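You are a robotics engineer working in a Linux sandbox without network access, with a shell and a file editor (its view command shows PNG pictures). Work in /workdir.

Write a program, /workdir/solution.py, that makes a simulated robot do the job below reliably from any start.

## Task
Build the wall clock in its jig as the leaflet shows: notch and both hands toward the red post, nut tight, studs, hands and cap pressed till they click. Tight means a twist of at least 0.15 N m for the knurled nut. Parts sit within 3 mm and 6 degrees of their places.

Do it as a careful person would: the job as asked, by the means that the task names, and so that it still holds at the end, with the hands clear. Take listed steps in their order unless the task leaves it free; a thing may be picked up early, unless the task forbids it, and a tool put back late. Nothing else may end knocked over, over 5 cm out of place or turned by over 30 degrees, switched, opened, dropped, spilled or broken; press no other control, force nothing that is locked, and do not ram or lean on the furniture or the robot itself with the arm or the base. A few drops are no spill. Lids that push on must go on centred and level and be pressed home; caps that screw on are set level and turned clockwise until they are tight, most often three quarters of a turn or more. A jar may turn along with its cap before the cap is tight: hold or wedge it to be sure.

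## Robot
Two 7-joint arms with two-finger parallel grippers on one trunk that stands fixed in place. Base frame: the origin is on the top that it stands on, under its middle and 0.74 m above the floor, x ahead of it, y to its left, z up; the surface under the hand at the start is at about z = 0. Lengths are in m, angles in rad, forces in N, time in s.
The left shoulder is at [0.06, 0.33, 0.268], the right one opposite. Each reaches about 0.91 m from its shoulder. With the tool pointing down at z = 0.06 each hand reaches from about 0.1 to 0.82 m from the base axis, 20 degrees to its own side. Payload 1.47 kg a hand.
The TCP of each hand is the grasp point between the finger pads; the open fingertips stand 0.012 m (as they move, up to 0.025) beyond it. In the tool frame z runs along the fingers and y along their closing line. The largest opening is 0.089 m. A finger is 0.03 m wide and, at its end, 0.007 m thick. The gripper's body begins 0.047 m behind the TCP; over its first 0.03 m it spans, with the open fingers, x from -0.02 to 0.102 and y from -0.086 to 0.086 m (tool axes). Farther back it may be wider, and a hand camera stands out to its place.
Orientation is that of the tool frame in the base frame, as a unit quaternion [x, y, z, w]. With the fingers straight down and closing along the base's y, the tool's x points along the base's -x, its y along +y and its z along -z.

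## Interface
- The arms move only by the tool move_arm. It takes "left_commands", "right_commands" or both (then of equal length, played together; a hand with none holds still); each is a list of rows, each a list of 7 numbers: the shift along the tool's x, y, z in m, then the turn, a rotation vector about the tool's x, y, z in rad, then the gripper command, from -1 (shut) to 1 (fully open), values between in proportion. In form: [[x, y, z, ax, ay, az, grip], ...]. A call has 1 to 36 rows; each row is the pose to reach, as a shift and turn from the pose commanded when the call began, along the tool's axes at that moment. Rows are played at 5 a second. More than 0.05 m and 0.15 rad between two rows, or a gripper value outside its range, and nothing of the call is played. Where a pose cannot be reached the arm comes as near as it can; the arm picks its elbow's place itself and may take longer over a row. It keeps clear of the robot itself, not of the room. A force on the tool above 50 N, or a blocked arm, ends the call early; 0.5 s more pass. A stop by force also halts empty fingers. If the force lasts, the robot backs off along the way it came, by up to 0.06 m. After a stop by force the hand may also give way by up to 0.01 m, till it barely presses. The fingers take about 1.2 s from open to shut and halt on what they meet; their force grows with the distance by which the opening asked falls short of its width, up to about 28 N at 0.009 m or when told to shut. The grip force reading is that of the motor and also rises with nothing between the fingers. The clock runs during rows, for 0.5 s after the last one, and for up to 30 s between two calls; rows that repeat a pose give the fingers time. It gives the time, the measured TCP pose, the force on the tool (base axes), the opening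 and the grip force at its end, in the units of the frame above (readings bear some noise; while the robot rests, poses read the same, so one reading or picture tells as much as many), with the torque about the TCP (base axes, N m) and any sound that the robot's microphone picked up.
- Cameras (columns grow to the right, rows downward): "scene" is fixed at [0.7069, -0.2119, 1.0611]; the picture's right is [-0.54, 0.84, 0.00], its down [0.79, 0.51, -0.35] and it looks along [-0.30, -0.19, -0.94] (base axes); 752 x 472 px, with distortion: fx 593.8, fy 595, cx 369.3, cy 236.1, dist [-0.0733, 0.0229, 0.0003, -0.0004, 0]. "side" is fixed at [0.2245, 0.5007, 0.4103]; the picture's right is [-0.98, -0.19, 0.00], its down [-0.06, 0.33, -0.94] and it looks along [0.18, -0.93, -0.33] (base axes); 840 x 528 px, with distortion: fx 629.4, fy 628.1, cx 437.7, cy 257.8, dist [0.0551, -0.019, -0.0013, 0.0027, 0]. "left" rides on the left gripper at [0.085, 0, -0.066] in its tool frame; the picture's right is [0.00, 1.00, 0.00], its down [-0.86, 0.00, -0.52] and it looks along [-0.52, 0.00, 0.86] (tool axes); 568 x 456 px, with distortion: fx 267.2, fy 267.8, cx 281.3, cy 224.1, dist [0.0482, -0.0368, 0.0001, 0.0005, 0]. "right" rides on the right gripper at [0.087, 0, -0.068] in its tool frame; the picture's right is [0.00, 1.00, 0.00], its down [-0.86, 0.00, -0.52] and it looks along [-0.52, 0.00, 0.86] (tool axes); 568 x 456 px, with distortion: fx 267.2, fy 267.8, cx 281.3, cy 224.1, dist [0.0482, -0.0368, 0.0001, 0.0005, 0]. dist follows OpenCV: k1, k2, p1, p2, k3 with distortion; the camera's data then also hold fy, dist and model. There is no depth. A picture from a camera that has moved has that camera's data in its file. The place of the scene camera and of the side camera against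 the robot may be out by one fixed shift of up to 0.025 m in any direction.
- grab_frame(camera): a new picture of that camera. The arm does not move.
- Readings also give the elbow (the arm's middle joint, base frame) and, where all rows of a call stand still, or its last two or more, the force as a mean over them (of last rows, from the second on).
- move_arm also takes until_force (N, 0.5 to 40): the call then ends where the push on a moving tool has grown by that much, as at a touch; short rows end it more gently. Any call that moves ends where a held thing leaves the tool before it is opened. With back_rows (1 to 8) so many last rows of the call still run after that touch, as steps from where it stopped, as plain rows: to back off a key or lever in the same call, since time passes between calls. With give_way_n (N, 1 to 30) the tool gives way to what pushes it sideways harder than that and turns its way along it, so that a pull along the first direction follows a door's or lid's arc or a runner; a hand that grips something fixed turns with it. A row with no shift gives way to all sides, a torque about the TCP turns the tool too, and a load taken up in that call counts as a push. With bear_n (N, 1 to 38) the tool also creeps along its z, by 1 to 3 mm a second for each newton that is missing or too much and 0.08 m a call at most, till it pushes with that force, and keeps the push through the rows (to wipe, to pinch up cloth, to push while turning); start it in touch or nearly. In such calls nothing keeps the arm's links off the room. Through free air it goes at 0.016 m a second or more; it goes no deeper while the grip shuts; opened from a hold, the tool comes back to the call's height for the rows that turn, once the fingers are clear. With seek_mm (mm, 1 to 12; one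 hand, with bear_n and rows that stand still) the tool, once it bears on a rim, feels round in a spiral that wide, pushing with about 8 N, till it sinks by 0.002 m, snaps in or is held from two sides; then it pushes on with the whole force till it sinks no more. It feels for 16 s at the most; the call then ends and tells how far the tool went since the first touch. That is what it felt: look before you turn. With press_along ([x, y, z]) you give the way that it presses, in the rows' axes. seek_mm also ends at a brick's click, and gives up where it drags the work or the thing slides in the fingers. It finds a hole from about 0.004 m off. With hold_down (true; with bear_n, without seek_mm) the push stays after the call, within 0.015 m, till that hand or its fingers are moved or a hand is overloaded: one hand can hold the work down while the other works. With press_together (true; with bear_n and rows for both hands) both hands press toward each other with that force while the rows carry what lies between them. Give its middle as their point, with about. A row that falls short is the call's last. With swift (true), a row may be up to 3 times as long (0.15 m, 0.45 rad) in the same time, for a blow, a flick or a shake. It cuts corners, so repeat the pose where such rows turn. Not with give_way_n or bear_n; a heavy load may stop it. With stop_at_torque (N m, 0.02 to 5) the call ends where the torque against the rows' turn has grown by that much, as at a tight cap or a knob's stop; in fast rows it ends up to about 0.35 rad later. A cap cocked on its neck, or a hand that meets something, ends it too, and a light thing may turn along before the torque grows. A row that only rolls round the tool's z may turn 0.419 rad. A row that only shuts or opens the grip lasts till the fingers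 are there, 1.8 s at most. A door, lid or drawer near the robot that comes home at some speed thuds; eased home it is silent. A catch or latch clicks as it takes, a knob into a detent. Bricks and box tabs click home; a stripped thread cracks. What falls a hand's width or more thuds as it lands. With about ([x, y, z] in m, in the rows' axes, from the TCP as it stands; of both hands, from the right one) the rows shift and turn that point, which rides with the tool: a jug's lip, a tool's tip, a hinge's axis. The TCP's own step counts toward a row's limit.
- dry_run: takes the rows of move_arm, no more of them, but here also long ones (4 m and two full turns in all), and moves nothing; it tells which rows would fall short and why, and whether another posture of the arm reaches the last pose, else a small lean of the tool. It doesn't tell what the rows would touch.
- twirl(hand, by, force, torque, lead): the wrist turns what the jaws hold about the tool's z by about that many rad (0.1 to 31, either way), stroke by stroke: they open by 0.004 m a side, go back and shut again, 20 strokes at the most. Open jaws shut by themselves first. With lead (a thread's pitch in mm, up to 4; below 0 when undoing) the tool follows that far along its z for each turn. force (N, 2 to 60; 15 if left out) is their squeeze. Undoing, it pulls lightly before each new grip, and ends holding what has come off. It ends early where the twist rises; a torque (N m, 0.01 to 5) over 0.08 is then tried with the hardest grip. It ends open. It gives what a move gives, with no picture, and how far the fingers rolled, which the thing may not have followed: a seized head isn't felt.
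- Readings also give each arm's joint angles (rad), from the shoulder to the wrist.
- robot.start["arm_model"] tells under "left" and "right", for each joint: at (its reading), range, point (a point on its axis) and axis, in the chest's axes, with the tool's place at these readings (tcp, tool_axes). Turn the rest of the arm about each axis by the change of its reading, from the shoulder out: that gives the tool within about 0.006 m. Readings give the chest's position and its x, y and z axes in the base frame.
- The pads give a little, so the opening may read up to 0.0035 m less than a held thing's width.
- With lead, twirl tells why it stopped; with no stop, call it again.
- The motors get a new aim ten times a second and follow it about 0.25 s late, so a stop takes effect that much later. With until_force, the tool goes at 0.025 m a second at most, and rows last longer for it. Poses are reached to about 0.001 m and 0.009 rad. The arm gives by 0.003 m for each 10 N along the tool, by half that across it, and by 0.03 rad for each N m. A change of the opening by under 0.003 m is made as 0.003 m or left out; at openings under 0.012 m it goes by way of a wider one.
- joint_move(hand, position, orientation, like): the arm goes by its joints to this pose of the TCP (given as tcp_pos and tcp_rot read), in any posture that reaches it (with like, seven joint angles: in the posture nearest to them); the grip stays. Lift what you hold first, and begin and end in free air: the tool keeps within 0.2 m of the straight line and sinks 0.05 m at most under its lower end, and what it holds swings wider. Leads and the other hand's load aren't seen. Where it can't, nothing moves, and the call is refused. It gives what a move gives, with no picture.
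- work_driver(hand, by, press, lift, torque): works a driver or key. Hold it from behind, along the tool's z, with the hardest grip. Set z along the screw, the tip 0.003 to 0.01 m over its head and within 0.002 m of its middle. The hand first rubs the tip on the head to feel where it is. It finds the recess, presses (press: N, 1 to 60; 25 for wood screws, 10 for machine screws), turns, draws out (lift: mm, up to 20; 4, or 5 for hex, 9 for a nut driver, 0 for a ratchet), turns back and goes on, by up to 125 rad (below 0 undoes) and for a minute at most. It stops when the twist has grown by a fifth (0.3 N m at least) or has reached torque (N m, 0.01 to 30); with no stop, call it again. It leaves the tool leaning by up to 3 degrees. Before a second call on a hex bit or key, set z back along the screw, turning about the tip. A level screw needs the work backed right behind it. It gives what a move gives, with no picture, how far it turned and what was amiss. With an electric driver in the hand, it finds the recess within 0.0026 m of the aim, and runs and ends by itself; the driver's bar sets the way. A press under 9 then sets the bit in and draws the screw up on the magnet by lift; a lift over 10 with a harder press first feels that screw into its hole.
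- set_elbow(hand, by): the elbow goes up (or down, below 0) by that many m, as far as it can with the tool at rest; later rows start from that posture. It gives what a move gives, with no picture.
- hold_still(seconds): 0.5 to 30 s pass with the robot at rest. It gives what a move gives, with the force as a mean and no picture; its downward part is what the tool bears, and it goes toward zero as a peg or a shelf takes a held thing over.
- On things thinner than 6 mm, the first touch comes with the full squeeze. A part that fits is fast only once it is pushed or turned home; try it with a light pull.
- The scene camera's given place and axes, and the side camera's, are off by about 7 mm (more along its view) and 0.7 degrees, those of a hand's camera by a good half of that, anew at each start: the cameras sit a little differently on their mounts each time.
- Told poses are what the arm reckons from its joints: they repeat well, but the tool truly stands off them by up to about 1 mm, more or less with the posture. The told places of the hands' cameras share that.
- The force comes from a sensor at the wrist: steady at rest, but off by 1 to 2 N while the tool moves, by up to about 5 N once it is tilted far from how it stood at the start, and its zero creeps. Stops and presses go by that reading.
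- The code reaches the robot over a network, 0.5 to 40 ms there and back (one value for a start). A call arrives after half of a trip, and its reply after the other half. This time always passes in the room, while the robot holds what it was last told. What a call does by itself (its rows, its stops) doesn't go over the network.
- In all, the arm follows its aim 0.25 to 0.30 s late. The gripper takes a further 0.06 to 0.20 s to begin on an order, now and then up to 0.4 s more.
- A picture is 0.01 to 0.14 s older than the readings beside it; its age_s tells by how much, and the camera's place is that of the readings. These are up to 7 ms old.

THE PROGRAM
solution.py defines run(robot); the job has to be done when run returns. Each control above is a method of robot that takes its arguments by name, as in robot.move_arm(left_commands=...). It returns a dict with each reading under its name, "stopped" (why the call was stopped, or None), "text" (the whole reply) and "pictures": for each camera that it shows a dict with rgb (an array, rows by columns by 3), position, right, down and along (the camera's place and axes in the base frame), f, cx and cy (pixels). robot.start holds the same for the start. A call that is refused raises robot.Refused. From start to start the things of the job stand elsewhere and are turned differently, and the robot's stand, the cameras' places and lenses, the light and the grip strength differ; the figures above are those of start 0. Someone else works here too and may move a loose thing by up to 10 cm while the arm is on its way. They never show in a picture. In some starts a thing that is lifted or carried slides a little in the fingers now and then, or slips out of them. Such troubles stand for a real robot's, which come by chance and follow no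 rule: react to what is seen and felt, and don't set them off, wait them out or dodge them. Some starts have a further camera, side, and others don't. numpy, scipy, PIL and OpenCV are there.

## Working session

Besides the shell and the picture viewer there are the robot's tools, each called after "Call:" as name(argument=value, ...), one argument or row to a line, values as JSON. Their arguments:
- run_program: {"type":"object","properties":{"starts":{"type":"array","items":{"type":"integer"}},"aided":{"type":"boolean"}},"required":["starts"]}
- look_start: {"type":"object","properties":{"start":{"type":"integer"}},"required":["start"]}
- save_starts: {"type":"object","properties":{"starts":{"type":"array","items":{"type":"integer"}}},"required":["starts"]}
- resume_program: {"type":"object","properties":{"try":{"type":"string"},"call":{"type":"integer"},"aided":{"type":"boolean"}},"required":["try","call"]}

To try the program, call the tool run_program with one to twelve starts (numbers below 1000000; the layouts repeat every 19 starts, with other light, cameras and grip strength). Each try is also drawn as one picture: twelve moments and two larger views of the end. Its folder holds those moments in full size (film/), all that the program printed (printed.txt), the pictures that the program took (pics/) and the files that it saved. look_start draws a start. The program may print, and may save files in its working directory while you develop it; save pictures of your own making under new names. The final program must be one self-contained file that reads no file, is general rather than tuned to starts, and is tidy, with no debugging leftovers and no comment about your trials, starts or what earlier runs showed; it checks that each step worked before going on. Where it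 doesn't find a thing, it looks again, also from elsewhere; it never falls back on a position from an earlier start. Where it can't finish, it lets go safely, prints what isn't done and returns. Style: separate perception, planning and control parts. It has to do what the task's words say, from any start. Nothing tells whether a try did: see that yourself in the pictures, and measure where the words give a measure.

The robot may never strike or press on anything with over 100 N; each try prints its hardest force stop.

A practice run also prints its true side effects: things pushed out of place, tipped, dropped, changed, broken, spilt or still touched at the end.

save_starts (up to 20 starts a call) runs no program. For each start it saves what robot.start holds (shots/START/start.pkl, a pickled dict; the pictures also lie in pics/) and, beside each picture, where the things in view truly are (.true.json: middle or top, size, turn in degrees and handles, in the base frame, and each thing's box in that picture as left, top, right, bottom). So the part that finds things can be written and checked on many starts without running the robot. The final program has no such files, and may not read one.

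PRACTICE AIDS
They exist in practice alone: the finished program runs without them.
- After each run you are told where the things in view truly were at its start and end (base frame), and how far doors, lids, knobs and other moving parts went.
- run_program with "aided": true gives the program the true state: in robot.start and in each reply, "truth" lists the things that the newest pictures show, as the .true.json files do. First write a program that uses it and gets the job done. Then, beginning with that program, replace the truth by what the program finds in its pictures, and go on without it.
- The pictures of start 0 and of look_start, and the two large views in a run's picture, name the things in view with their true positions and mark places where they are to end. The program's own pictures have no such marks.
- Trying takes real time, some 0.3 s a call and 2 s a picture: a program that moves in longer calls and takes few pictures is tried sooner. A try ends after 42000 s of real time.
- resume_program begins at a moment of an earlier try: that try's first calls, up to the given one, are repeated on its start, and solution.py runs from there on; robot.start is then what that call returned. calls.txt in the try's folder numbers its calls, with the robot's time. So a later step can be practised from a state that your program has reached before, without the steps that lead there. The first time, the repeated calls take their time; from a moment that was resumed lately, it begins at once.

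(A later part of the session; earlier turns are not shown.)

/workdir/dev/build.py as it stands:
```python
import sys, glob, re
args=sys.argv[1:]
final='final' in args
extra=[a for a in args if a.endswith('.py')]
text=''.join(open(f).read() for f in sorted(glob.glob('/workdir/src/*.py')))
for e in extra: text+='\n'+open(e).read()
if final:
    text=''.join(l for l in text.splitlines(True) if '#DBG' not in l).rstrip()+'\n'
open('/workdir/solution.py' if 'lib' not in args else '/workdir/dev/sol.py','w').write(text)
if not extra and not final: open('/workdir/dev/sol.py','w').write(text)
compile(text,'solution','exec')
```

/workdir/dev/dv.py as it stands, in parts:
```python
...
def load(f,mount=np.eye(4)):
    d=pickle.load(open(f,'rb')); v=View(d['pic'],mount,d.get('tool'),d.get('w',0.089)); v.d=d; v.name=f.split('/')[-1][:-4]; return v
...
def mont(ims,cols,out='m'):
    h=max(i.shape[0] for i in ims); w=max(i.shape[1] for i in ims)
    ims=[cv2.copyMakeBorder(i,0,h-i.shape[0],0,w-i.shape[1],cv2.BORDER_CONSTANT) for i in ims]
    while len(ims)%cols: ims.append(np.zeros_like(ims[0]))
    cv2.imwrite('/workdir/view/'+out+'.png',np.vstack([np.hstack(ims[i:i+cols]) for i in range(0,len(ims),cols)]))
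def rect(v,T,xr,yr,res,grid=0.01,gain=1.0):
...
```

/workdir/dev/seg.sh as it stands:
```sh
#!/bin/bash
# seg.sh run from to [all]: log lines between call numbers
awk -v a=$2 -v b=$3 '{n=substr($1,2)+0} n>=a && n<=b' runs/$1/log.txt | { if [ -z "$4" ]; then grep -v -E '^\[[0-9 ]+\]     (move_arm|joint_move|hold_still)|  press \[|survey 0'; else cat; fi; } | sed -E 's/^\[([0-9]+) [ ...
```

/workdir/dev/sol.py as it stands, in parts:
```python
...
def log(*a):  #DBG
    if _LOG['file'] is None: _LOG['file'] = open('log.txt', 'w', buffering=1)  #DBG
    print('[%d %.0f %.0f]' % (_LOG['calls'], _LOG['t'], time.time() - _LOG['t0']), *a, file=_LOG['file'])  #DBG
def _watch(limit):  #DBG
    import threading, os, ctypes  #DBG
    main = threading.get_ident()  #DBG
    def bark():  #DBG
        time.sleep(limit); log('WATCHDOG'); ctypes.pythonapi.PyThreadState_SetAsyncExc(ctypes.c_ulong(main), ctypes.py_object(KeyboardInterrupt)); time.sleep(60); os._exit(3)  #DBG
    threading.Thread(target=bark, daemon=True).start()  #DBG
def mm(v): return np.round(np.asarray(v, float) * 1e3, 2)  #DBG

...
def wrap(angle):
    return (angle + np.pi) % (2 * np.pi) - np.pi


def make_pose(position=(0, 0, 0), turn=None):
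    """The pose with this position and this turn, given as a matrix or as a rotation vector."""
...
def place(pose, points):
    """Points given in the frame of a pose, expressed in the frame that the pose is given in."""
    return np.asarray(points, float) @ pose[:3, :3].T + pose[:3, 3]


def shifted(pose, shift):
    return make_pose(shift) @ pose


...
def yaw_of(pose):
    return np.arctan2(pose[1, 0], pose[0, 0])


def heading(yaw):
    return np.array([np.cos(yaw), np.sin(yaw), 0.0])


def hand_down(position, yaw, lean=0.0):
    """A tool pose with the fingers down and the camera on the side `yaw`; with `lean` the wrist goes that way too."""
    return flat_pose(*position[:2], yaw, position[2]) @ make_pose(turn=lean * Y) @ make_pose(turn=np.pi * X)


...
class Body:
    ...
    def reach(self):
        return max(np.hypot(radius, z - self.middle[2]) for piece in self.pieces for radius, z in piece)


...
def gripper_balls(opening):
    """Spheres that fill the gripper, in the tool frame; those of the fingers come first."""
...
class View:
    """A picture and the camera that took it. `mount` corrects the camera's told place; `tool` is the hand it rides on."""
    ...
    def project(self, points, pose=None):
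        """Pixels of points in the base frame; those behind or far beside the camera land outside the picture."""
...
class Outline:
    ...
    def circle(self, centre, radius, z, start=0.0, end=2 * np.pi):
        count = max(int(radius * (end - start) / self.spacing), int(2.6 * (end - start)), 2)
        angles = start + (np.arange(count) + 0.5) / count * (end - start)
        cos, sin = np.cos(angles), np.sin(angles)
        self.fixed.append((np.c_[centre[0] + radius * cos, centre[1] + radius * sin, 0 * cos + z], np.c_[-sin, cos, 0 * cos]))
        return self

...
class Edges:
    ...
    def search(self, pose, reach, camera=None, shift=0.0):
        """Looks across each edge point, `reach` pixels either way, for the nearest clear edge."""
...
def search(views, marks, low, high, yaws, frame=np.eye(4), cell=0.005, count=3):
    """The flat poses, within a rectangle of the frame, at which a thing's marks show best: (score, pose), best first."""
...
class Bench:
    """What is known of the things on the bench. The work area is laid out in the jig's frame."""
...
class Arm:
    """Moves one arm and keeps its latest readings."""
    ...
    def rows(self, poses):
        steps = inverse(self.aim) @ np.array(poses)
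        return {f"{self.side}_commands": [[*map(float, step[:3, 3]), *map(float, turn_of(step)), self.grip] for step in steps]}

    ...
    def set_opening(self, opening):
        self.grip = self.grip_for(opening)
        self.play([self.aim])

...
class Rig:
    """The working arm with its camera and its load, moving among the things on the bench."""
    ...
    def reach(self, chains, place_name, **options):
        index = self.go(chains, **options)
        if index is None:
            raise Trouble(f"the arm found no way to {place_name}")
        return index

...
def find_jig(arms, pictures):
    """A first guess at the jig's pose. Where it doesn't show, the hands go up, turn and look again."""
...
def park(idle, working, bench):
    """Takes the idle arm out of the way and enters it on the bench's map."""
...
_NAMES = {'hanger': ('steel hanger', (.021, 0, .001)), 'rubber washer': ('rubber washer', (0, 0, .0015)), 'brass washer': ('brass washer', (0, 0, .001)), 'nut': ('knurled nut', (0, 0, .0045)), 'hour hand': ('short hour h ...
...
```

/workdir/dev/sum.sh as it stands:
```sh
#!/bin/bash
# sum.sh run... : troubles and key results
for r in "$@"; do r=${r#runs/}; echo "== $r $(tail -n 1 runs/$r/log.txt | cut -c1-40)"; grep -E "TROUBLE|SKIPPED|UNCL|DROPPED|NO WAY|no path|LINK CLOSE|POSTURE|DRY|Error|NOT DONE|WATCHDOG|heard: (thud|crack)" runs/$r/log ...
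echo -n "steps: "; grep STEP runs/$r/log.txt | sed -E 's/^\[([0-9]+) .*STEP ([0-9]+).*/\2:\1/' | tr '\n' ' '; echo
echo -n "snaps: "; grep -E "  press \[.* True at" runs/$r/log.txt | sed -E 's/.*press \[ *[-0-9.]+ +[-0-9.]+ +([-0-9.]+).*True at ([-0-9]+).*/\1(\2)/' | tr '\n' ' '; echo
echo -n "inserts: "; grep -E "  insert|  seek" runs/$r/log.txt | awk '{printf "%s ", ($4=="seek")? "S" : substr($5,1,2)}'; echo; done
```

```bash
cd /workdir && cat > dev/e19.py <<'E'
def run(robot):
    _watch(900)
    import re
    try:
        arms={s:Arm(robot,s) for s in ('left','right')}
        b=Bench(find_jig(arms,robot.start['pictures'])); a,idle=arms['left'],arms['right']
        rig=Rig(a,b); park(idle,a,b); a.set_opening(.03)
        def dry(poses):
            r=robot.dry_run(**a.rows(poses)); return r['text']
        rig.reach([[hand_down((.25,.1,.3),y)] for y in (0.4,)],'x',margin=.02)
        B=gripper_balls(.03)
        for az in (0,45,90,120):
          for z in (.06,.15,.3,.45,.6,.72):
            for yaw in (0,180):
              d=heading(np.radians(az)); o=hand_down(np.zeros(3),np.radians(az+yaw))
              rs=np.arange(.25,.0,-.01)
              lead=[shifted(o,.25*d+.3*Z)]
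              ps=[shifted(o,r*d+z*Z) for r in rs]
              try: t=dry(lead+ps)
              except robot.Refused as e: log('ref',az,z,yaw,e); continue
              m=re.search(r'row (\d+)',t); n=int(m.group(1))-2 if m else len(rs)
              p=ps[max(n-1,0)]; c=place(p,B[:,:3]); g=np.hypot(c[:,0],c[:,1])-B[:,3]
              log('probe',az,z,yaw,'r',round(rs[max(n-1,0)],3),n,'gap',mm(g.min()),'at z',mm(c[g.argmin(),2]),t[t.find('(row'):][:70])
    except BaseException: log(traceback.format_exc()); print('EXC')
E
python3 dev/build.py dev/e19.py
```

```text
(no output)
```

Call:
run_program(
  starts=[2],
)

```text
start 2: the program ran to its end; ended at 10 s after 53 calls; force stops 0; side effects: none; picture: runs/033_start2/film.png
truly, at the start (base frame, m): steel hanger middle [0.134, 0.032, 0.023], turned 132.0 degrees; rubber washer middle [0.269, 0.155, 0.024], turned -138.0 degrees; poured clock face middle [0.401, 0.435, 0.043], turned -130.0 degrees; brass washer middle [0.231, 0.12, 0.023], turned -138.0 degrees; knurled nut middle [0.258, 0.331, 0.005], turned -144.0 degrees; hour stud middle [0.424, 0.337, 0.006], turned 133.0 degrees; hour stud middle [0.366, 0.06, 0.006], turned 159.0 degrees; hour stud middle [0.184, -0.103, 0.006], turned 81.0 degrees; hour stud middle [0.177, 0.287, 0.006], turned 67.0 degrees; short hour hand middle [0.288, 0.096, 0.026], turned 132.0 degrees; long minute hand middle [0.199, 0.015, 0.026], turned 132.0 degrees; white cap middle [0.458, 0.296, 0.006], turned 39.0 degrees; leaflet middle [0.567, 0.049, 0.133], turned -136.0 degrees; drying stand middle [0.401, 0.435, 0.02], turned -130.0 degrees; clock movement middle [0.357, 0.251, 0.075], turned -135.0 degrees
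truly, at the end (base frame, m): steel hanger middle [0.134, 0.032, 0.023], turned 132.0 degrees; rubber washer middle [0.269, 0.155, 0.024], turned -138.0 degrees; poured clock face middle [0.401, 0.435, 0.043], turned -130.0 degrees; brass washer middle [0.231, 0.12, 0.023], turned -138.0 degrees; knurled nut middle [0.258, 0.331, 0.005], turned -144.0 degrees; hour stud middle [0.424, 0.337, 0.006], turned 133.0 degrees; hour stud middle [0.366, 0.06, 0.006], turned 159.0 degrees; hour stud middle [0.184, -0.103, 0.006], turned 81.0 degrees; hour stud middle [0.177, 0.287, 0.006], turned 67.0 degrees; short hour hand middle [0.288, 0.096, 0.026], turned 132.0 degrees; long minute hand middle [0.199, 0.015, 0.026], turned 132.0 degrees; white cap middle [0.458, 0.296, 0.006], turned 39.0 degrees; parts board middle [0.199, 0.084, 0.011], turned -138.0 degrees; clock movement middle [0.357, 0.251, 0.075], turned -135.0 degrees; leaflet middle [0.567, 0.049, 0.133], turned -136.0 degrees
```

```bash
cd /workdir && grep -E "probe|ref|Error|Trace" runs/033_start2/log.txt | sed -E 's/^\[[0-9 ]+\] //' | cut -c1-120
```

```text
probe 0 0.06 0 r 0.07 19 gap 15.89 at z 153.0 (row 21: the arm would meet the robot's body; short by 0.007 m and 0.0
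probe 0 0.06 180 r 0.25 -1 gap 140.0 at z 147.0 (row 1: the arm would meet the robot's body; short by 0.01 m and 0.279
probe 0 0.15 0 r 0.04 22 gap -4.38 at z 267.0 (row 24: the arm would meet the robot's body; short by 0.011 m and 0.0
probe 0 0.15 180 r 0.25 -1 gap 140.0 at z 237.0 (row 1: the arm would meet the robot's body; short by 0.01 m and 0.279
probe 0 0.3 0 r 0.01 25 gap -30.0 at z 470.0 h
probe 0 0.3 180 r 0.25 -1 gap 140.0 at z 387.0 (row 1: the arm would meet the robot's body; short by 0.01 m and 0.279
probe 0 0.45 0 r 0.01 25 gap -30.0 at z 620.0 h
probe 0 0.45 180 r 0.25 -1 gap 140.0 at z 537.0 (row 1: the arm would meet the robot's body; short by 0.01 m and 0.279
probe 0 0.6 0 r 0.25 0 gap 195.12 at z 693.0 (row 2: the arm is stretched; short by 0.006 m and 0.0 rad; another po
probe 0 0.6 180 r 0.25 -1 gap 140.0 at z 687.0 (row 1: the arm would meet the robot's body; short by 0.01 m and 0.279
probe 0 0.72 0 r 0.25 0 gap 195.12 at z 813.0 (row 2: the arm is stretched; short by 0.126 m and 0.0 rad; no clear p
probe 0 0.72 180 r 0.25 -1 gap 140.0 at z 807.0 (row 1: the arm would meet the robot's body; short by 0.01 m and 0.279
probe 45 0.06 0 r 0.07 19 gap 15.89 at z 153.0 (row 21: the arm would meet the robot's body; short by 0.008 m and 0.0
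probe 45 0.06 180 r 0.12 14 gap 10.0 at z 147.0 (row 16: the arm would meet the robot's body; short by 0.01 m and 0.0 
probe 45 0.15 0 r 0.05 21 gap -2.1 at z 267.0 (row 23: the arm would meet the robot's body; short by 0.009 m and 0.0
probe 45 0.15 180 r 0.1 16 gap -10.0 at z 237.0 (row 18: the arm would meet the robot's body; short by 0.007 m and 0.0
probe 45 0.3 0 r 0.01 25 gap -30.0 at z 470.0 h
probe 45 0.3 180 r 0.01 25 gap -30.0 at z 470.0 h
probe 45 0.45 0 r 0.01 25 gap -30.0 at z 620.0 h
probe 45 0.45 180 r 0.01 25 gap -30.0 at z 620.0 h
probe 45 0.6 0 r 0.01 25 gap -30.0 at z 770.0 h
probe 45 0.6 180 r 0.01 25 gap -30.0 at z 770.0 h
probe 45 0.72 0 r 0.25 0 gap 195.12 at z 813.0 (row 2: the arm is stretched; short by 0.061 m and 0.0 rad; no clear p
probe 45 0.72 180 r 0.25 0 gap 140.0 at z 807.0 (row 2: the arm is stretched; short by 0.061 m and 0.0 rad; no clear p
probe 90 0.06 0 r 0.25 -1 gap 195.12 at z 153.0 (row 1: the arm would meet the robot's body; short by 0.012 m and 0.05
probe 90 0.06 180 r 0.25 0 gap 140.0 at z 147.0 (row 2: the arm would meet the robot's body; short by 0.177 m and 0.0 
probe 90 0.15 0 r 0.25 -1 gap 195.12 at z 243.0 (row 1: the arm would meet the robot's body; short by 0.012 m and 0.05
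probe 90 0.15 180 r 0.25 0 gap 140.0 at z 237.0 (row 2: the arm would meet the robot's body; short by 0.086 m and 0.0 
probe 90 0.3 0 r 0.25 -1 gap 195.12 at z 393.0 (row 1: the arm would meet the robot's body; short by 0.012 m and 0.05
probe 90 0.3 180 r 0.03 23 gap -10.0 at z 470.0 (row 25: the arm would meet the robot's body; short by 0.01 m and 0.0 
probe 90 0.45 0 r 0.25 -1 gap 195.12 at z 543.0 (row 1: the arm would meet the robot's body; short by 0.012 m and 0.05
probe 90 0.45 180 r 0.01 25 gap -30.0 at z 620.0 h
probe 90 0.6 0 r 0.25 -1 gap 195.12 at z 693.0 (row 1: the arm would meet the robot's body; short by 0.012 m and 0.05
probe 90 0.6 180 r 0.01 25 gap -30.0 at z 770.0 h
probe 90 0.72 0 r 0.25 -1 gap 195.12 at z 813.0 (row 1: the arm would meet the robot's body; short by 0.012 m and 0.05
probe 90 0.72 180 r 0.25 0 gap 140.0 at z 807.0 (row 2: the arm is stretched; short by 0.05 m and 0.0 rad; no clear po
probe 120 0.06 0 r 0.25 0 gap 195.12 at z 153.0 (row 2: joint 2, 7 at its end (1 is at the shoulder); short by 0.188 m
probe 120 0.06 180 r 0.14 12 gap 30.0 at z 147.0 (row 14: the arm would meet the robot's body; short by 0.006 m and 0.0
probe 120 0.15 0 r 0.25 0 gap 195.12 at z 243.0 (row 2: joint 2, 7 at its end (1 is at the shoulder); short by 0.098 m
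probe 120 0.15 180 r 0.14 12 gap 30.0 at z 237.0 (row 14: the arm would meet the robot's body; short by 0.004 m and 0.0
probe 120 0.3 0 r 0.07 19 gap 15.89 at z 393.0 (row 21: the arm would meet the robot's body; short by 0.007 m and 0.0
probe 120 0.3 180 r 0.08 18 gap -16.0 at z 387.0 (row 20: the arm would meet the robot's body; short by 0.005 m and 0.0
probe 120 0.45 0 r 0.01 25 gap -30.0 at z 620.0 h
probe 120 0.45 180 r 0.01 25 gap -30.0 at z 620.0 h
probe 120 0.6 0 r 0.25 0 gap 195.12 at z 693.0 (row 2: the arm would meet the robot's body; short by 0.08 m and 0.0 r
probe 120 0.6 180 r 0.01 25 gap -30.0 at z 770.0 h
probe 120 0.72 0 r 0.25 0 gap 195.12 at z 813.0 (row 2: the arm would meet the robot's body; short by 0.21 m and 0.0 r
probe 120 0.72 180 r 0.25 0 gap 140.0 at z 807.0 (row 2: the arm is stretched; short by 0.066 m and 0.0 rad; no clear p
```

```bash
cd /workdir && python3 dev/build.py && cat > dev/t40.py <<'E'
from dv import *
ims=[]
for k,c in ((2,'scene'),(2,'side'),(1,'side'),(7,'scene'),(6,'side'),(10,'side')):
    s=pickle.load(open(f'/workdir/shots/{k}/start.pkl','rb')); v=View(s['pictures'][c]); im=v.image[:,:,::-1].astype(np.uint8).copy()
    for x,col in ((0,(0,0,255)),(-.1,(0,255,0))):
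        for z in np.arange(0,1.01,.1):
            P=np.array([[x,0,z]])
            if (P[0]-v.eye)@np.array(s['pictures'][c]['along'])>.1:
                p=v.project(P)[0]; cv2.circle(im,(int(p[0]),int(p[1])),3,col,-1)
    ims.append(cv2.resize(im,(630,396)))
mont(ims,2,'out')
E
cd dev && python3 t40.py
```

```text
(no output)
```

View /workdir/view/out.png

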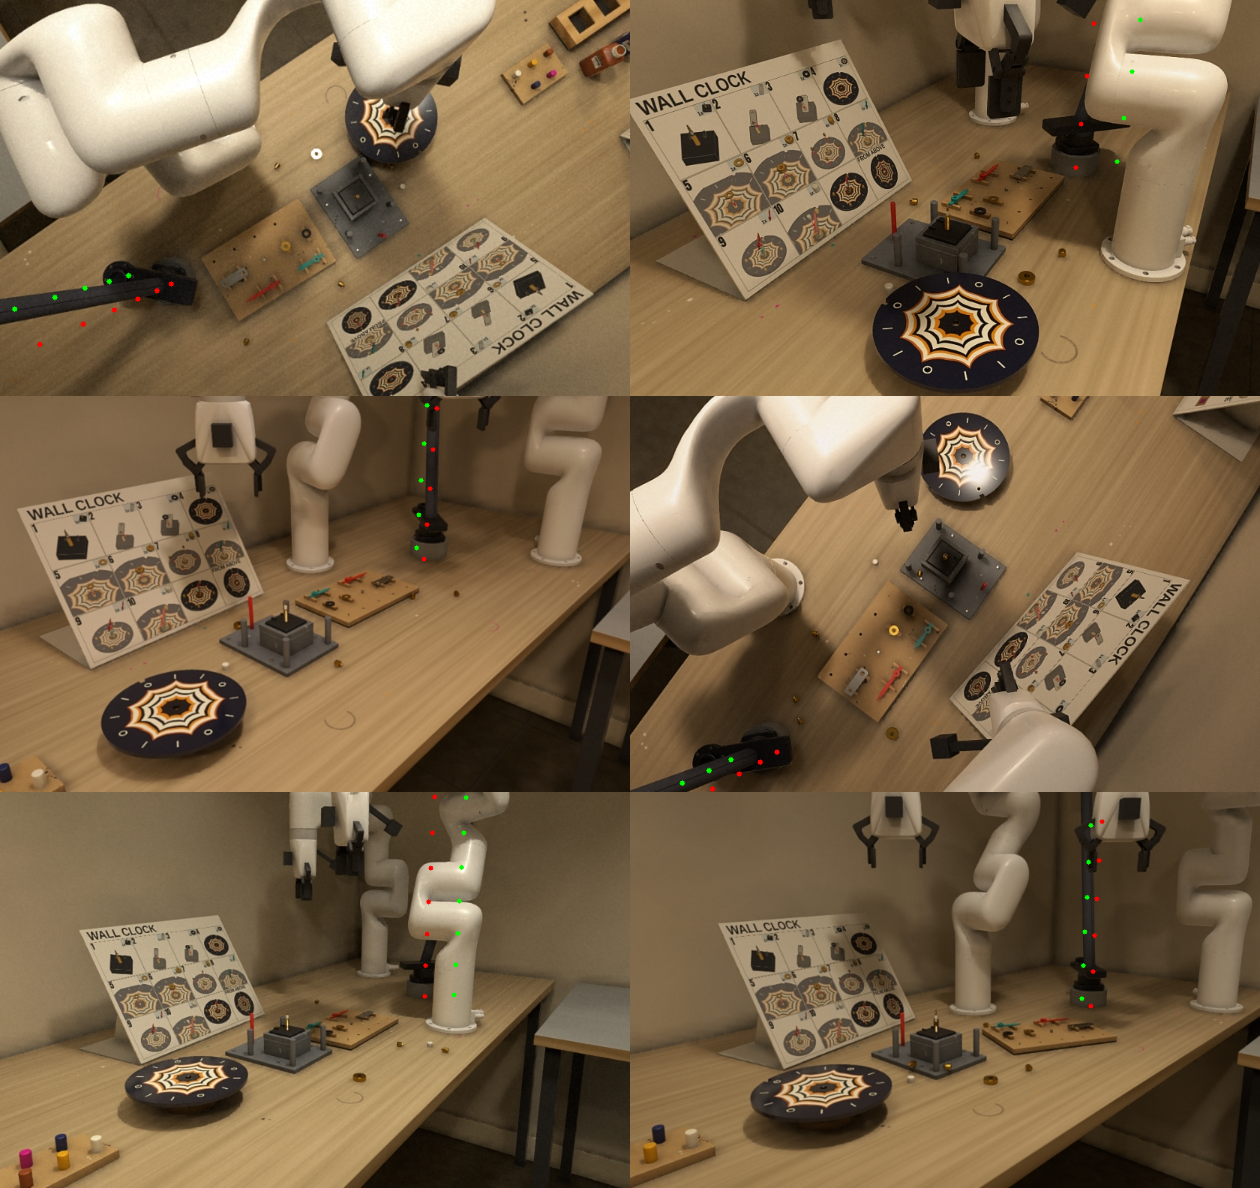

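```bash
cd /workdir && cat > dev/t40.py <<'E'
from dv import *
ims=[]
T=make_pose(turn=np.array([X,Z,-Y]).T)
for k,c in ((2,'scene'),(7,'scene'),(2,'side'),(4,'side'),(9,'side'),(3,'side'),(14,'side'),(16,'side')):
    s=pickle.load(open(f'/workdir/shots/{k}/start.pkl','rb')); v=View(s['pictures'][c])
    r=rect(v,T,(-.4,.15),(0,.9),.002,.05); r=r[1] if isinstance(r,(tuple,list)) else r
    ims.append(r[:, -275:])
mont(ims,4,'out')
E
cd dev && python3 t40.py
```

```text
(no output)
```

View /workdir/view/out.png

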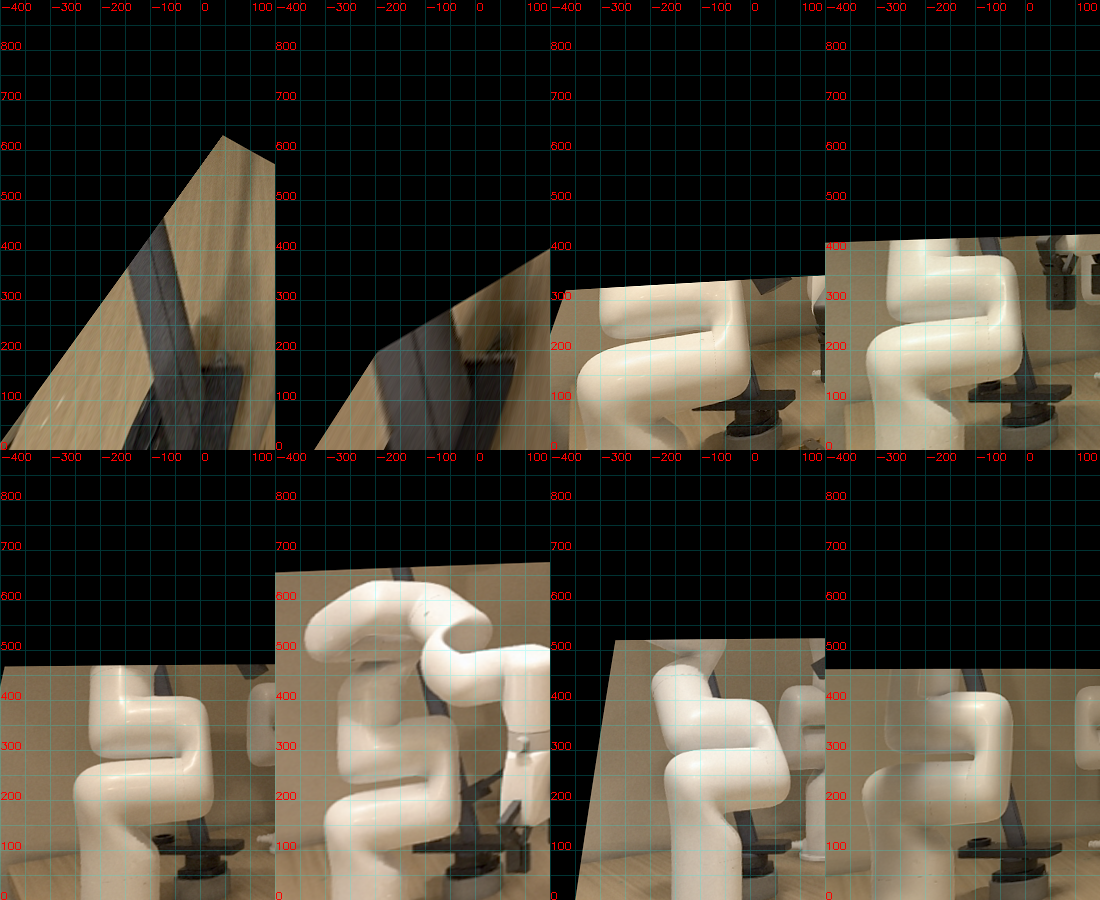

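```bash
cd /workdir && bash dev/sum.sh 032_start2 | tail -3; a=$(grep "STEP 13" runs/032_start2/log.txt | sed -E 's/^\[([0-9]+).*/\1/'); W=200 bash dev/seg.sh 032_start2 $((a+20)) $((a+78)) all | grep -v -E "hold_still|joint_move" | cut -c1-190; grep -h -A1 -E "in hand (hour|minute|hanger)" runs/03*/log.txt | sed -E 's/^\[[0-9 ]+\] +//; s/ +/ /g; s/minus expected: //' | cut -c1-120 | grep -v '^--'
```

```text
steps: 0:0 1:112 2:202 3:208 4:237 5:268 6:301 7:330 8:365 9:392 10:513 11:590 12:676 13:764 14:983 15:1036 
snaps: 38.6(-9) 35.1(14) 35.(11) 37.6(-10) 18.9(2) 11.9(-11) 21.(0) 
inserts: ha ru cl br nu st st st st st st st ho mi S ca S 
784 in hand hour hand [-0.33 -0.21 0.36] [ 0.052 0.015 -0.137] 0.873
784 TRUTH short hour hand tool [-1.7 -0.7 1.1] jig [-1.7 0.7 -1.1] yaw 0 tilt 1 0 [0.125, 0.132]
785 move_arm p [357. 251. 131.9] F [ 0.2 -0.2 -0.4] w 14.0 stops so far: 2, the hardest at 62 N
786 move_arm {'until_force': 2.5} p [357.1 250.8 112. ] OFF [ 0.24 -0.06 -4.23] 0.004 F [ 0.5 -0.2 0.2] w 14.0 stops so far: 2, the hardest at 62 N | stopped in row 23 (left hand): touch
786 insert hour hand offset [0.11 0.17] -0.06 stop 88.17 True
787 move_arm p [357.1 250.8 111.9] F [ 0.4 -0.3 -0.4] w 20.0 stops so far: 2, the hardest at 62 N
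788 move_arm p [356.9 251.2 145.3] F [ 0.2 -0.2 -0.1] w 20.0 stops so far: 2, the hardest at 62 N
794 shaft [ 0.27 -0.26 -0.53] 0.738 2
794 seated hour hand [-0.44 -0.24 1.67] [-0. 6.154 2.470] 0.863
794 TRUTH short hour hand tool [-0.5 -1.8 0.6] jig [-1.6 0.9 -0.5] yaw 2 tilt 5 0 [0.082, 0.096]
795 move_arm p [330.4 253.1 176.3] F [ 0.3 -0.1 -0.4] w 8.1 stops so far: 2, the hardest at 62 N
798 move_arm p [356.8 251.2 132.7] F [ 0.3 -0.1 -0.2] w 8.1 stops so far: 2, the hardest at 62 N
799 move_arm {'until_force': 2.5} p [356.9 251. 118. ] OFF [ 0.1 -0.09 -3. ] 0.006 F [ 0.2 -0.3 0.2] w 8.1 stops so far: 2, the hardest at 62 N | stopped in row 18 (left hand): touch
799 press from [ 0.11 0.08 -1. ] True
800 move_arm p [356.8 251. 117.8] OFF [ 1.2 0.13 -1.96] 0.007 F [ 0.4 -0.9 3.3] w 8.1 stops so far: 2, the hardest at 62 N
800 press [ 0.1 -0.8 3.5 0.02 0. -0.01] [ 0.01 0.08 -0.2 ] False at 11.34 turn [0.12 0.11 0.23]
801 move_arm p [356.7 251.2 117.7] OFF [ 2.18 -0.1 -3.95] 0.010 F [ 0.6 -0.5 6.6] w 8.1 stops so far: 2, the hardest at 62 N
801 press [ 0.3 -0.4 6.8 0.06 0.02 0. ] [-0.09 0.28 -0.3 ] False at 9.94 turn [-0.11 0. 0.35]
802 move_arm p [356.6 250.9 117.6] OFF [ 3.13 0.3 -5.93] 0.015 F [ 0.5 0.1 10.3] w 8.1 stops so far: 2, the hardest at 62 N
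802 press [ 0.2 0.2 10.5 0.06 0.04 0. ] [-0.19 -0.02 -0.4 ] False at 4.88 turn [-0.11 0.12 0.35]
803 move_arm p [356.6 250.9 117.5] OFF [ 4.21 0.57 -7.98] 0.012 F [ 0.8 -0.5 14.1] w 8.1 stops so far: 2, the hardest at 62 N
803 press [ 0.5 -0.4 14.3 0.04 0.02 0. ] [-0.19 -0.02 -0.5 ] False at 3.3 turn [-0.01 -0.23 -0.23]
804 move_arm p [356.9 250.7 117.6] OFF [ 5.43 0.83 -10.14] 0.017 F [ 0.8 0.3 17.4] w 8.1 stops so far: 2, the hardest at 62 N
804 press [ 0.5 0.4 17.6 0.09 0.02 0. ] [ 0.11 -0.22 -0.4 ] False at 4.38 turn [-0. -0.11 -0.23]
805 move_arm p [356.5 250.8 116.5] OFF [ 5.98 1.09 -11.14] 0.026 F [ 1.7 -0.2 18.7] w 8.1 heard: snap | stops so far: 2, the hardest at 62 N
805 press [ 1.4 -0.1 18.9 0.04 0.02 -0.01] [-0.29 -0.12 -1.5 ] True at 2.01 turn [ 0.01 0.23 -0.23]
806 move_arm p [356.3 251.1 117.4] F [ 0.7 -0.3 0. ] w 8.1 stops so far: 2, the hardest at 62 N
807 move_arm p [357.2 251.2 149.7] F [ 0.4 -0.5 -0.2] w 8.1 stops so far: 2, the hardest at 62 N
813 shaft [ 0.21 -0.24 -0.42] 0.755 2
813 seated hour hand [-0.07 -0.07 0.15] [-0. 1.396 4.374] 0.828
813 TRUTH short hour hand tool [-1.6 -0.5 0.9] jig [-1.6 0.9 -0.5] yaw 4 tilt 0 0 [0.085, 0.093]
814 move_arm p [343.5 273.6 176.9] F [ 0. -0.2 -0.3] w 22.0 stops so far: 2, the hardest at 62 N
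816 move_arm p [356.3 250.8 139. ] F [ 0.2 -0.3 -0.5] w 22.0 stops so far: 2, the hardest at 62 N
817 move_arm p [356.9 250.9 138.8] F [ 0.2 -0.5 -0.3] w 22.0 stops so far: 2, the hardest at 62 N
818 move_arm {'until_force': 3.0} p [356.6 250.8 114.3] F [ 0.4 -0.3 -0.3] w 22.0 stops so far: 2, the hardest at 62 N
819 move_arm p [356.6 250.8 114.2] F [ 0.4 -0.2 -0.4] w 14.0 stops so far: 2, the hardest at 62 N
820 move_arm {'stop_at_torque': 0.15} p [356.6 250.8 114.2] OFF [ 0.01 0.23 -0.12] 0.024 F [ 0.1 -0.1 -0.2] w 14.0 stops so far: 2, the hardest at 62 N | stopped in row 2 (left hand): the to
821 move_arm p [356.6 250.8 114.2] F [ 0.2 -0.6 -0.3] w 20.0 stops so far: 2, the hardest at 62 N
822 move_arm p [356.4 251.2 144.8] F [ 0.3 -0.2 -0.4] w 20.0 stops so far: 2, the hardest at 62 N
828 shaft [ 0.21 -0.11 -0.43] 0.679 2
828 seated hour hand [-0.3 -0.09 -0.1 ] [-0. 1.496 3.842] 0.828
828 TRUTH short hour hand tool [ 0.4 -1.7 0.4] jig [-0.9 1.5 -0.5] yaw 4 tilt 0 0 [0.085, 0.093]
829 move_arm p [330. 253.1 177. ] F [ 0.3 -0.2 -0.3] w 22.7 stops so far: 2, the hardest at 62 N
831 move_arm p [356.7 250.9 138.8] F [ 0.3 -0.2 -0.1] w 22.7 stops so far: 2, the hardest at 62 N
832 move_arm {'until_force': 3.0} p [356.8 251. 114.1] F [ 0.3 -0.3 -0.2] w 22.7 stops so far: 2, the hardest at 62 N
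833 move_arm p [356.8 251. 114.1] F [ 0.4 -0.4 -0.2] w 14.0 stops so far: 2, the hardest at 62 N
834 move_arm {'stop_at_torque': 0.15} p [356.9 251. 114.1] OFF [ 0.09 0.01 -0.02] 0.033 F [ 0. -0.4 0.1] w 14.0 stops so far: 2, the hardest at 62 N | stopped in row 2 (left hand): the torqu
835 move_arm p [356.9 251. 114. ] F [ 0.2 -0.2 -0.2] w 20.0 stops so far: 2, the hardest at 62 N
836 move_arm p [356.6 251.2 144.8] F [ 0. -0.2 -0.4] w 20.0 stops so far: 2, the hardest at 62 N
842 shaft [ 0.23 -0.07 -0.85] 0.783 2
842 seated hour hand [-0.36 -0.11 -0.4 ] [-0. 1.384 4.022] 0.828
842 TRUTH short hour hand tool [ 0.4 -1.7 0.4] jig [-0.9 1.4 -0.5] yaw 4 tilt 0 0 [0.085, 0.093]
in hand hanger [-0.12 0.22 0.38] [-0.0355 0.0433 0.3855] 0.7764705882352941
TRUTH steel hanger tool [1.2 1.1 1.2] jig [ 1.2 -1.1 -1.2] yaw 0 tilt 0 0 [0.126, 0.128]
in hand hanger [-0.31 0.37 0.7 ] [ 0.0083 0.1558 -0.109 ] 0.7294117647058823
TRUTH steel hanger tool [-0. 0.6 1.5] jig [-0. -0.6 -1.5] yaw 0 tilt 0 0 [0.126, 0.128]
in hand hanger [-0.5 0.25 0.46] [-0.0212 -0.0088 0.3381] 0.8160919540229885
TRUTH steel hanger tool [0.5 0.9 1.5] jig [ 0.5 -0.9 -1.5] yaw 0 tilt 0 0 [0.126, 0.128]
in hand hour hand [ 0.52 -0.14 -0.4 ] [0.0333 0.3358 0.4703] 0.8938053097345132
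TRUTH short hour hand tool [0. 0.4 2.2] jig [-0.4 -0.4 -2.1] yaw 0 tilt 0 0 [0.126, 0.133]
in hand minute hand [-0.34 -0.11 0.34] [-0.0126 -0.0369 0.6459] 0.8972602739726028
TRUTH long minute hand tool [-0.2 0.2 0.8] jig [ 0.3 -0.2 -0.8] yaw 1 tilt 1 0 [0.126, 0.134]
in hand hanger [-0.24 0.54 0.57] [-0.0409 0.0594 0.0032] 0.7261904761904762
TRUTH steel hanger tool [ 0. -0.1 1.1] jig [ 0. 0.1 -1.1] yaw 0 tilt 0 0 [0.126, 0.128]
in hand hour hand [-0.31 0.39 -0.1 ] [ 0.0605 0.271 -0.4065] 0.7589285714285714
TRUTH short hour hand tool [-1.4 0.2 0.5] jig [-1.4 -0.2 -0.5] yaw -1 tilt 0 0 [0.126, 0.134]
in hand minute hand [-0.79 0.2 0.51] [-0.0135 -0.1447 -0.7672] 0.8055555555555556
TRUTH long minute hand tool [-1.1 0.1 0.4] jig [-1.1 -0.1 -0.4] yaw -1 tilt 0 0 [0.126, 0.134]
in hand hanger [-0.08 -0.02 0.32] [0.0213 0.3028 0.6241] 0.6
TRUTH steel hanger tool [-0.2 0.4 1.8] jig [ 0.2 0.4 -1.8] yaw 0 tilt 0 0 [0.126, 0.127]
in hand hour hand [ 0.98 -0.49 -1.31] [0.1157 0.0391 1.349 ] 0.39823008849557523
TRUTH short hour hand tool [-0.8 -1.4 0.9] jig [-0.9 1.4 -0.8] yaw 5 tilt 1 0 [0.126, 0.134]
in hand minute hand [-0.23 0.05 0.28] [ 0.0076 -0.0022 0.2578] 0.8666666666666667
TRUTH long minute hand tool [-0.1 0. 0.6] jig [-0.1 -0. -0.6] yaw 0 tilt 0 0 [0.126, 0.134]
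in hand hanger [-0.29 0.02 -0.13] [ 0.038 -0.2164 -0.2659] 0.7411764705882353
TRUTH steel hanger tool [-0.7 -0.1 1.2] jig [ 0.7 -0.1 -1.2] yaw 0 tilt 0 0 [0.126, 0.128]
in hand hour hand [-0.33 -0.21 0.36] [ 0.0523 0.0152 -0.1372] 0.8738738738738738
TRUTH short hour hand tool [-1.7 -0.7 1.1] jig [-1.7 0.7 -1.1] yaw 0 tilt 1 0 [0.125, 0.132]
in hand minute hand [-0.63 -0.45 0.47] [ 0.0092 -0.1945 0.2619] 0.9236111111111112
TRUTH long minute hand tool [-1.5 -0.5 1.4] jig [-1.5 0.6 -1.4] yaw 0 tilt 1 0 [0.125, 0.133]
```

```bash
cd /workdir && cat > dev/t41.py <<'E'
from dv import *
import re
rows=[]
for f in sorted(glob.glob('/workdir/runs/0[23]*/*_held.pkl')+glob.glob('/workdir/runs/0[23]*/*_aim.pkl')):
    d=pickle.load(open(f,'rb'))
    if not d.get('load') or not d['truth']: continue
    n,held=d['load']; P=d['tool']@held; name,off=sol._NAMES[n]; c=place(P,off)
    ts=[t for t in d['truth'] if t['name']==name]
    if not ts: continue
    t=min(ts,key=lambda t:np.linalg.norm(t['centre']-c)); e=(np.array(t['centre'])-c)@d['tool'][:3,:3]
    dy=np.degrees(wrap(np.radians(t['yaw']+90)-yaw_of(P))) if n in('hanger','hour hand','minute hand') else 0
    dt=t['tilt']-np.degrees(np.arccos(np.clip(P[2,2],-1,1)))
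    rows.append((f[14:],n,mm(e).round(1),round(dy),round(dt)))
print(len(rows))
for r in rows:
    if np.abs(r[2]).max()>2.4 or abs(r[3])>2 or abs(r[4])>3: print(*r)
E
cd dev && python3 t41.py; sed -n 1,341p ../src/20_perception.py | grep -n -E "^def |^class |^    def " 
```

```text
166
023_start0/0480_held.pkl stud [ 2.8  0.1 -1. ] 0 0
029_start15/1115_held.pkl stud [-21.    0.6  42.2] 0 -41
029_start15/1255_held.pkl stud [ 1.1  0.1 -1.5] 0 -40
029_start15/1261_aim.pkl stud [ 1.1 -0.  -0.6] 0 40
029_start15/1287_held.pkl stud [-3.6 -0.  -2.1] 0 37
029_start15/1493_held.pkl minute hand [-1.  -1.8  0.5] 5 0
029_start5/0471_aim.pkl stud [ 3.2 -0.8 -0.7] 0 1
031_start17/0471_held.pkl stud [ 3.6  0.8 -1.1] 0 0
031_start17/0476_aim.pkl stud [ 2.6  0.1 -0.3] 0 1
032_start15/0800_held.pkl hour hand [-0.8 -1.4  0.9] 5 1
5:class View:
8:    def __init__(self, picture, mount=np.eye(4), tool=None, opening=FULL_OPENING):
20:    def eye(self):
23:    def moved_to(self, tool):
29:    def remounted(self, mount):
34:    def project(self, points, pose=None):
47:    def rays(self, pixels):
52:    def on_level(self, pixels, height):
56:    def scale(self, point):
61:    def cues(self):
64:    def on_grid(self, cue, points, cell):
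69:    def open_area(self, margin=0.002):
81:    def sees(self, points, solids, margin=0.002, growth=-0.0003):
87:def sample(image, pixels):
99:class Outline:
102:    def __init__(self, spacing):
106:    def line(self, start, end):
113:    def polygon(self, corners, z):
118:    def rectangle(self, low, high, z):
121:    def circle(self, centre, radius, z, start=0.0, end=2 * np.pi):
128:    def column(self, centre, radius, low, high):
133:    def seen_from(self, eye):
148:class Edges:
151:    def __init__(self, view, outline, pose, solids, image=None, margin=0.002):
159:    def contrast(self, pixels, normals):
167:    def projected(self, pose, camera=None):
172:    def best_shift(self, pose, reach):
181:    def search(self, pose, reach, camera=None, shift=0.0):
195:    def errors(self, pose, camera=None):
198:    def support(self, pose, camera=None, within=0.8):
203:def refine(edge_sets, model, spreads, reaches=(4, 2.5, 1.5), shifts=None):
228:def fit_outline(views, outline, guess, solids=(), spreads=(0.004, 0.004, 0.001, 0.001, 0.001, 0.05), reach=0, filter=None,
242:def jig_outline():
251:def board_outline():
261:def disc_outline():
265:def face_outline():
278:def part_outline(part):
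298:def locate_shaft(views, guess, stack, solids):
309:def best_turn(views, outline, pose, turns, reach, solids=lambda pose: ()):
311:    def match(trial):
318:def calibrate(views, jig, reaches=(27, 9, 0)):
```

```bash
cd /workdir && sed -n 1,235p src/20_perception.py
```

```text
# ======================================================================================================================
# Perception
# ======================================================================================================================

class View:
    """A picture and the camera that took it. `mount` corrects the camera's told place; `tool` is the hand it rides on."""

    def __init__(self, picture, mount=np.eye(4), tool=None, opening=FULL_OPENING):
        self.image = np.asarray(picture["rgb"], np.float32)
        self.size = np.array(self.image.shape[1::-1])
        axes = np.array([picture["right"], picture["down"], picture["along"]], float).T
        self.told = make_pose(picture["position"], Rotation.from_matrix(axes).as_matrix())
        self.pose = self.told @ mount
        self.focal = np.array([picture["f"], picture.get("fy", picture["f"])], float)
        self.centre = np.array([picture["cx"], picture["cy"]], float)
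        self.distortion = np.array(picture.get("dist", np.zeros(5)), float)
        self.tool, self.opening = tool, opening

    @property
    def eye(self):
        return self.pose[:3, 3]

    def moved_to(self, tool):
        """The same hand camera with the tool elsewhere, to tell beforehand what it would see."""
        view = copy.copy(self)
        view.tool, view.pose = tool, tool @ inverse(self.tool) @ self.pose
        return view

    def remounted(self, mount):
        view = copy.copy(self)
        view.pose = self.told @ mount
        return view

    def project(self, points, pose=None):
        """Pixels of points in the base frame; those behind or far beside the camera land outside the picture."""
        pose = self.pose if pose is None else pose
        local = (np.asarray(points, float) - pose[:3, 3]) @ pose[:3, :3]
        depth = np.maximum(local[..., 2], np.hypot(local[..., 0], local[..., 1]) / 1.7 + 1e-9)
        x, y = local[..., 0] / depth, local[..., 1] / depth
        k1, k2, p1, p2, k3 = self.distortion
        square = x * x + y * y
        capped = np.minimum(square, 1.9)
        radial = 1 + capped * (k1 + capped * (k2 + capped * k3))
        return np.stack([x * radial + 2 * p1 * x * y + p2 * (square + 2 * x * x),
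                         y * radial + 2 * p2 * x * y + p1 * (square + 2 * y * y)], -1) * self.focal + self.centre

    def rays(self, pixels):
        pixels = np.asarray(pixels, float)
        flat = cv2.undistortPoints(((pixels - self.centre) / self.focal).reshape(-1, 1, 2), np.eye(3), self.distortion)
        return unit(np.c_[flat.reshape(-1, 2), np.ones(len(flat))] @ self.pose[:3, :3].T).reshape(*pixels.shape[:-1], 3)

    def on_level(self, pixels, height):
        rays = self.rays(pixels)
        return self.eye + rays * ((height - self.eye[2]) / np.minimum(rays[..., 2], -1e-6))[..., None]

    def scale(self, point):
        """Pixels per metre at a point."""
        return self.focal[0] / max((point - self.eye) @ self.pose[:3, 2], 0.02)

    @cached_property
    def cues(self):
        return colour_cues(self)

    def on_grid(self, cue, points, cell):
        """A colour cue at the points of a grid, averaged over cells of this size."""
        blur = 0.3 * cell * self.focal[0] / max(self.eye[2] * 1.2, 0.1)
        return sample(cv2.GaussianBlur(self.cues[cue], (0, 0), blur), self.project(points))

    def open_area(self, margin=0.002):
        """1 where the gripper does not stand in the picture, else 0."""
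        area = np.ones(self.image.shape[:2], np.float32)
        if self.tool is not None:
            balls = gripper_balls(self.opening)
            balls = balls[(balls[:, 2] > -0.08) & (balls[:, 0] < 0.03)]
            centres = place(self.tool, balls[:, :3])
            for centre, pixel, radius in zip(centres, self.project(centres), balls[:, 3]):
                cv2.circle(area, tuple(np.round(pixel).astype(int).tolist()),
                           int(1.1 * (radius + margin) * self.scale(centre)), 0, -1)
        return area

    def sees(self, points, solids, margin=0.002, growth=-0.0003):
        """Which points lie in the picture, with neither the gripper nor a solid in front."""
        points = np.asarray(points, float)
        return (sample(self.open_area(margin), self.project(points)) > 0.99) & ~hidden(solids, self.eye, points, growth)


def sample(image, pixels):
    """Interpolated values of an image at pixels of any shape; 0 outside."""
    flat = np.asarray(pixels, np.float32).reshape(-1, 2)
    padded = np.pad(flat, ((0, -len(flat) % 512), (0, 0))).reshape(-1, 512, 2) if len(flat) else np.zeros((1, 1, 2), "f")
    values = cv2.remap(image, padded, None, cv2.INTER_LINEAR, borderMode=cv2.BORDER_CONSTANT)
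    return values.reshape(-1, *image.shape[2:])[:len(flat)].reshape(*np.shape(pixels)[:-1], *image.shape[2:])


# ----------------------------------------------------------------------------------------------------------------------
# Fitting the edges of a known shape to pictures
# ----------------------------------------------------------------------------------------------------------------------

class Outline:
    """The edges of a shape, in the shape's own frame."""

    def __init__(self, spacing):
        self.spacing = spacing
        self.fixed, self.columns = [], []

    def line(self, start, end):
        start, end = np.array(start, float), np.array(end, float)
        count = max(2, int(np.linalg.norm(end - start) / self.spacing))
        shares = (np.arange(count)[:, None] + 0.5) / count
        self.fixed.append((start + shares * (end - start), np.tile(unit(end - start), (count, 1))))
        return self

    def polygon(self, corners, z):
        for start, end in zip(corners, [*corners[1:], corners[0]]):
            self.line((*start, z), (*end, z))
        return self

    def rectangle(self, low, high, z):
        return self.polygon([(low[0], low[1]), (high[0], low[1]), (high[0], high[1]), (low[0], high[1])], z)

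    def circle(self, centre, radius, z, start=0.0, end=2 * np.pi):
        count = max(int(radius * (end - start) / self.spacing), int(2.6 * (end - start)), 2)
        angles = start + (np.arange(count) + 0.5) / count * (end - start)
        cos, sin = np.cos(angles), np.sin(angles)
        self.fixed.append((np.c_[centre[0] + radius * cos, centre[1] + radius * sin, 0 * cos + z], np.c_[-sin, cos, 0 * cos]))
        return self

    def column(self, centre, radius, low, high):
        """The two sides of an upright cylinder, which depend on where it is seen from."""
        self.columns.append((np.array([*centre, 0.0]), radius, low, high))
        return self

    def seen_from(self, eye):
        """Points on the edges and their directions; every edge runs counter-clockwise round what it bounds."""
        parts = list(self.fixed)
        for centre, radius, low, high in self.columns:
            away = (eye - centre)[:2]
            if np.linalg.norm(away) > 2 * radius:
                count = max(3, int(2 * (high - low) / self.spacing))
                heights = low + (np.arange(count)[:, None] + 0.5) / count * (high - low)
                for side in (-1, 1):
                    yaw = np.arctan2(away[1], away[0]) + side * np.arccos(radius / np.linalg.norm(away))
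                    parts.append((centre + radius * heading(yaw) + heights * Z, np.tile(side * Z, (count, 1))))
        self.ids = np.concatenate([np.full(len(p[0]), i) for i, p in enumerate(parts)])  #DBG
        return np.concatenate([part[0] for part in parts]), np.concatenate([part[1] for part in parts])


class Edges:
    """The visible edge points of an outline in one view, and where the picture shows them."""

    def __init__(self, view, outline, pose, solids, image=None, margin=0.002):
        points, directions = outline.seen_from(place(inverse(pose), view.eye))
        seen = view.sees(place(pose, points), solids, margin)
        self.view, self.points, self.directions = view, points[seen], directions[seen]
        self.image = view.image if image is None else image
        self.found = self.normals = self.weights = None
        self.ids = outline.ids[seen]  #DBG

    def contrast(self, pixels, normals):
        """The step in colour across edges with these normals."""
        along = normals[..., ::-1] * (1, -1)
        step = sum(sample(self.image, pixels + 0.75 * normals + slide * along)
                   - sample(self.image, pixels - 0.75 * normals + slide * along) for slide in (-1.0, 0.0, 1.0)) / 3
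        inside = np.all((pixels > 2) & (pixels < self.view.size - 3), -1)
        return (np.maximum(step, 0) if self.image.ndim == 2 else np.linalg.norm(step, axis=-1)) * inside

    def projected(self, pose, camera=None):
        pixels = self.view.project(place(pose, self.points), camera)
        along = self.view.project(place(pose, self.points + 1e-4 * self.directions), camera) - pixels + 1e-9
        return pixels, unit(along[:, ::-1] * (1, -1))

    def best_shift(self, pose, reach):
        """The shift in the picture, of at most `reach` pixels, at which the edges match best, and that match."""
        pixels, normals = self.projected(pose)
        steps = np.arange(-reach, reach + 0.1, 1.0 if reach < 12 else 1.5)
        shifts = np.stack(np.meshgrid(steps, steps), -1).reshape(-1, 1, 2)
        every = slice(None, None, len(pixels) // 200 + 1)
        match = np.minimum(self.contrast(pixels[every] + shifts, normals[every]), 14).mean(1)
        return shifts[np.argmax(match), 0], match.max()

    def search(self, pose, reach, camera=None, shift=0.0):
        """Looks across each edge point, `reach` pixels either way, for the nearest clear edge."""
        pixels, self.normals = self.projected(pose, camera)
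        pixels = pixels + shift
        offsets = np.arange(-reach - 0.5, reach + 0.6, 0.5)
        strength = self.contrast(pixels[:, None] + offsets[:, None] * self.normals[:, None], self.normals[:, None])
        left, middle, right = strength[:, :-2], strength[:, 1:-1], strength[:, 2:]
        merit = np.sqrt(middle) * ((middle >= left) & (middle > right)) * np.exp(-0.5 * (offsets[1:-1] / reach) ** 2)
        rows, best = np.arange(len(pixels)), np.argmax(merit, 1)
        left, middle, right = left[rows, best], middle[rows, best], right[rows, best]
        fine = np.clip((right - left) / np.maximum(2 * middle - left - right, 1e-6) / 2, -0.5, 0.5)
        self.found = pixels + (offsets[1:-1][best] + 0.5 * fine)[:, None] * self.normals
        self.weights = np.clip((middle - 3) / 14, 0, 1) * (merit[rows, best] > 0)

    def errors(self, pose, camera=None):
        return ((self.view.project(place(pose, self.points), camera) - self.found) * self.normals).sum(1)

    def support(self, pose, camera=None, within=0.8):
        """The share of the edge points that the picture bears out."""
        return float(np.mean((np.abs(self.errors(pose, camera)) < within) & (self.weights > 0.2))) if len(self.points) else 0.0


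def refine(edge_sets, model, spreads, reaches=(4, 2.5, 1.5), shifts=None):
    """Finds the parameters for which `model` (parameters, index of the view -> pose, camera pose) fits the edges.

    `spreads` tells how far each parameter is likely to be from 0."""
    spreads = np.array(spreads, float)
    values = np.zeros(len(spreads))
    for stage, reach in enumerate(reaches):
        for index, edges in enumerate(edge_sets):
            pose, camera = model(values * spreads, index)
            edges.search(pose, reach, camera, shifts[index] if shifts and not stage else 0.0)
        weights = np.concatenate([edges.weights for edges in edge_sets])

        def errors(trial):
            return np.concatenate([edges.errors(*model(trial * spreads, index)) for index, edges in enumerate(edge_sets)])

        for iteration in range(5):
            error = errors(values)
            if iteration in (0, 2):
                slope = np.stack([errors(values + 1e-3 * step) - error for step in np.eye(len(values))], 1) / 1e-3
            tolerance = 0.3 * reach if stage or iteration or not shifts else 1e3
            trust = 2.0 * weights / (1 + (error / tolerance) ** 2)
            values -= np.linalg.solve(slope.T @ (slope * trust[:, None]) + np.eye(len(values)), slope.T @ (trust * error) + values)
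    return values * spreads


def fit_outline(views, outline, guess, solids=(), spreads=(0.004, 0.004, 0.001, 0.001, 0.001, 0.05), reach=0, filter=None,
                reaches=(4, 2.5, 1.5), margin=0.002):
    """The pose near the guess at which an outline fits the views, and the share of its edges that was found."""
    edge_sets = [Edges(view, outline, guess, solids, filter and filter(view), margin) for view in views]
    edge_sets = [edges for edges in edge_sets if len(edges.points) >= 8]
    if not edge_sets:
        return guess, 0.0
    shifts = [edges.best_shift(guess, reach)[0] for edges in edge_sets] if reach else None
```

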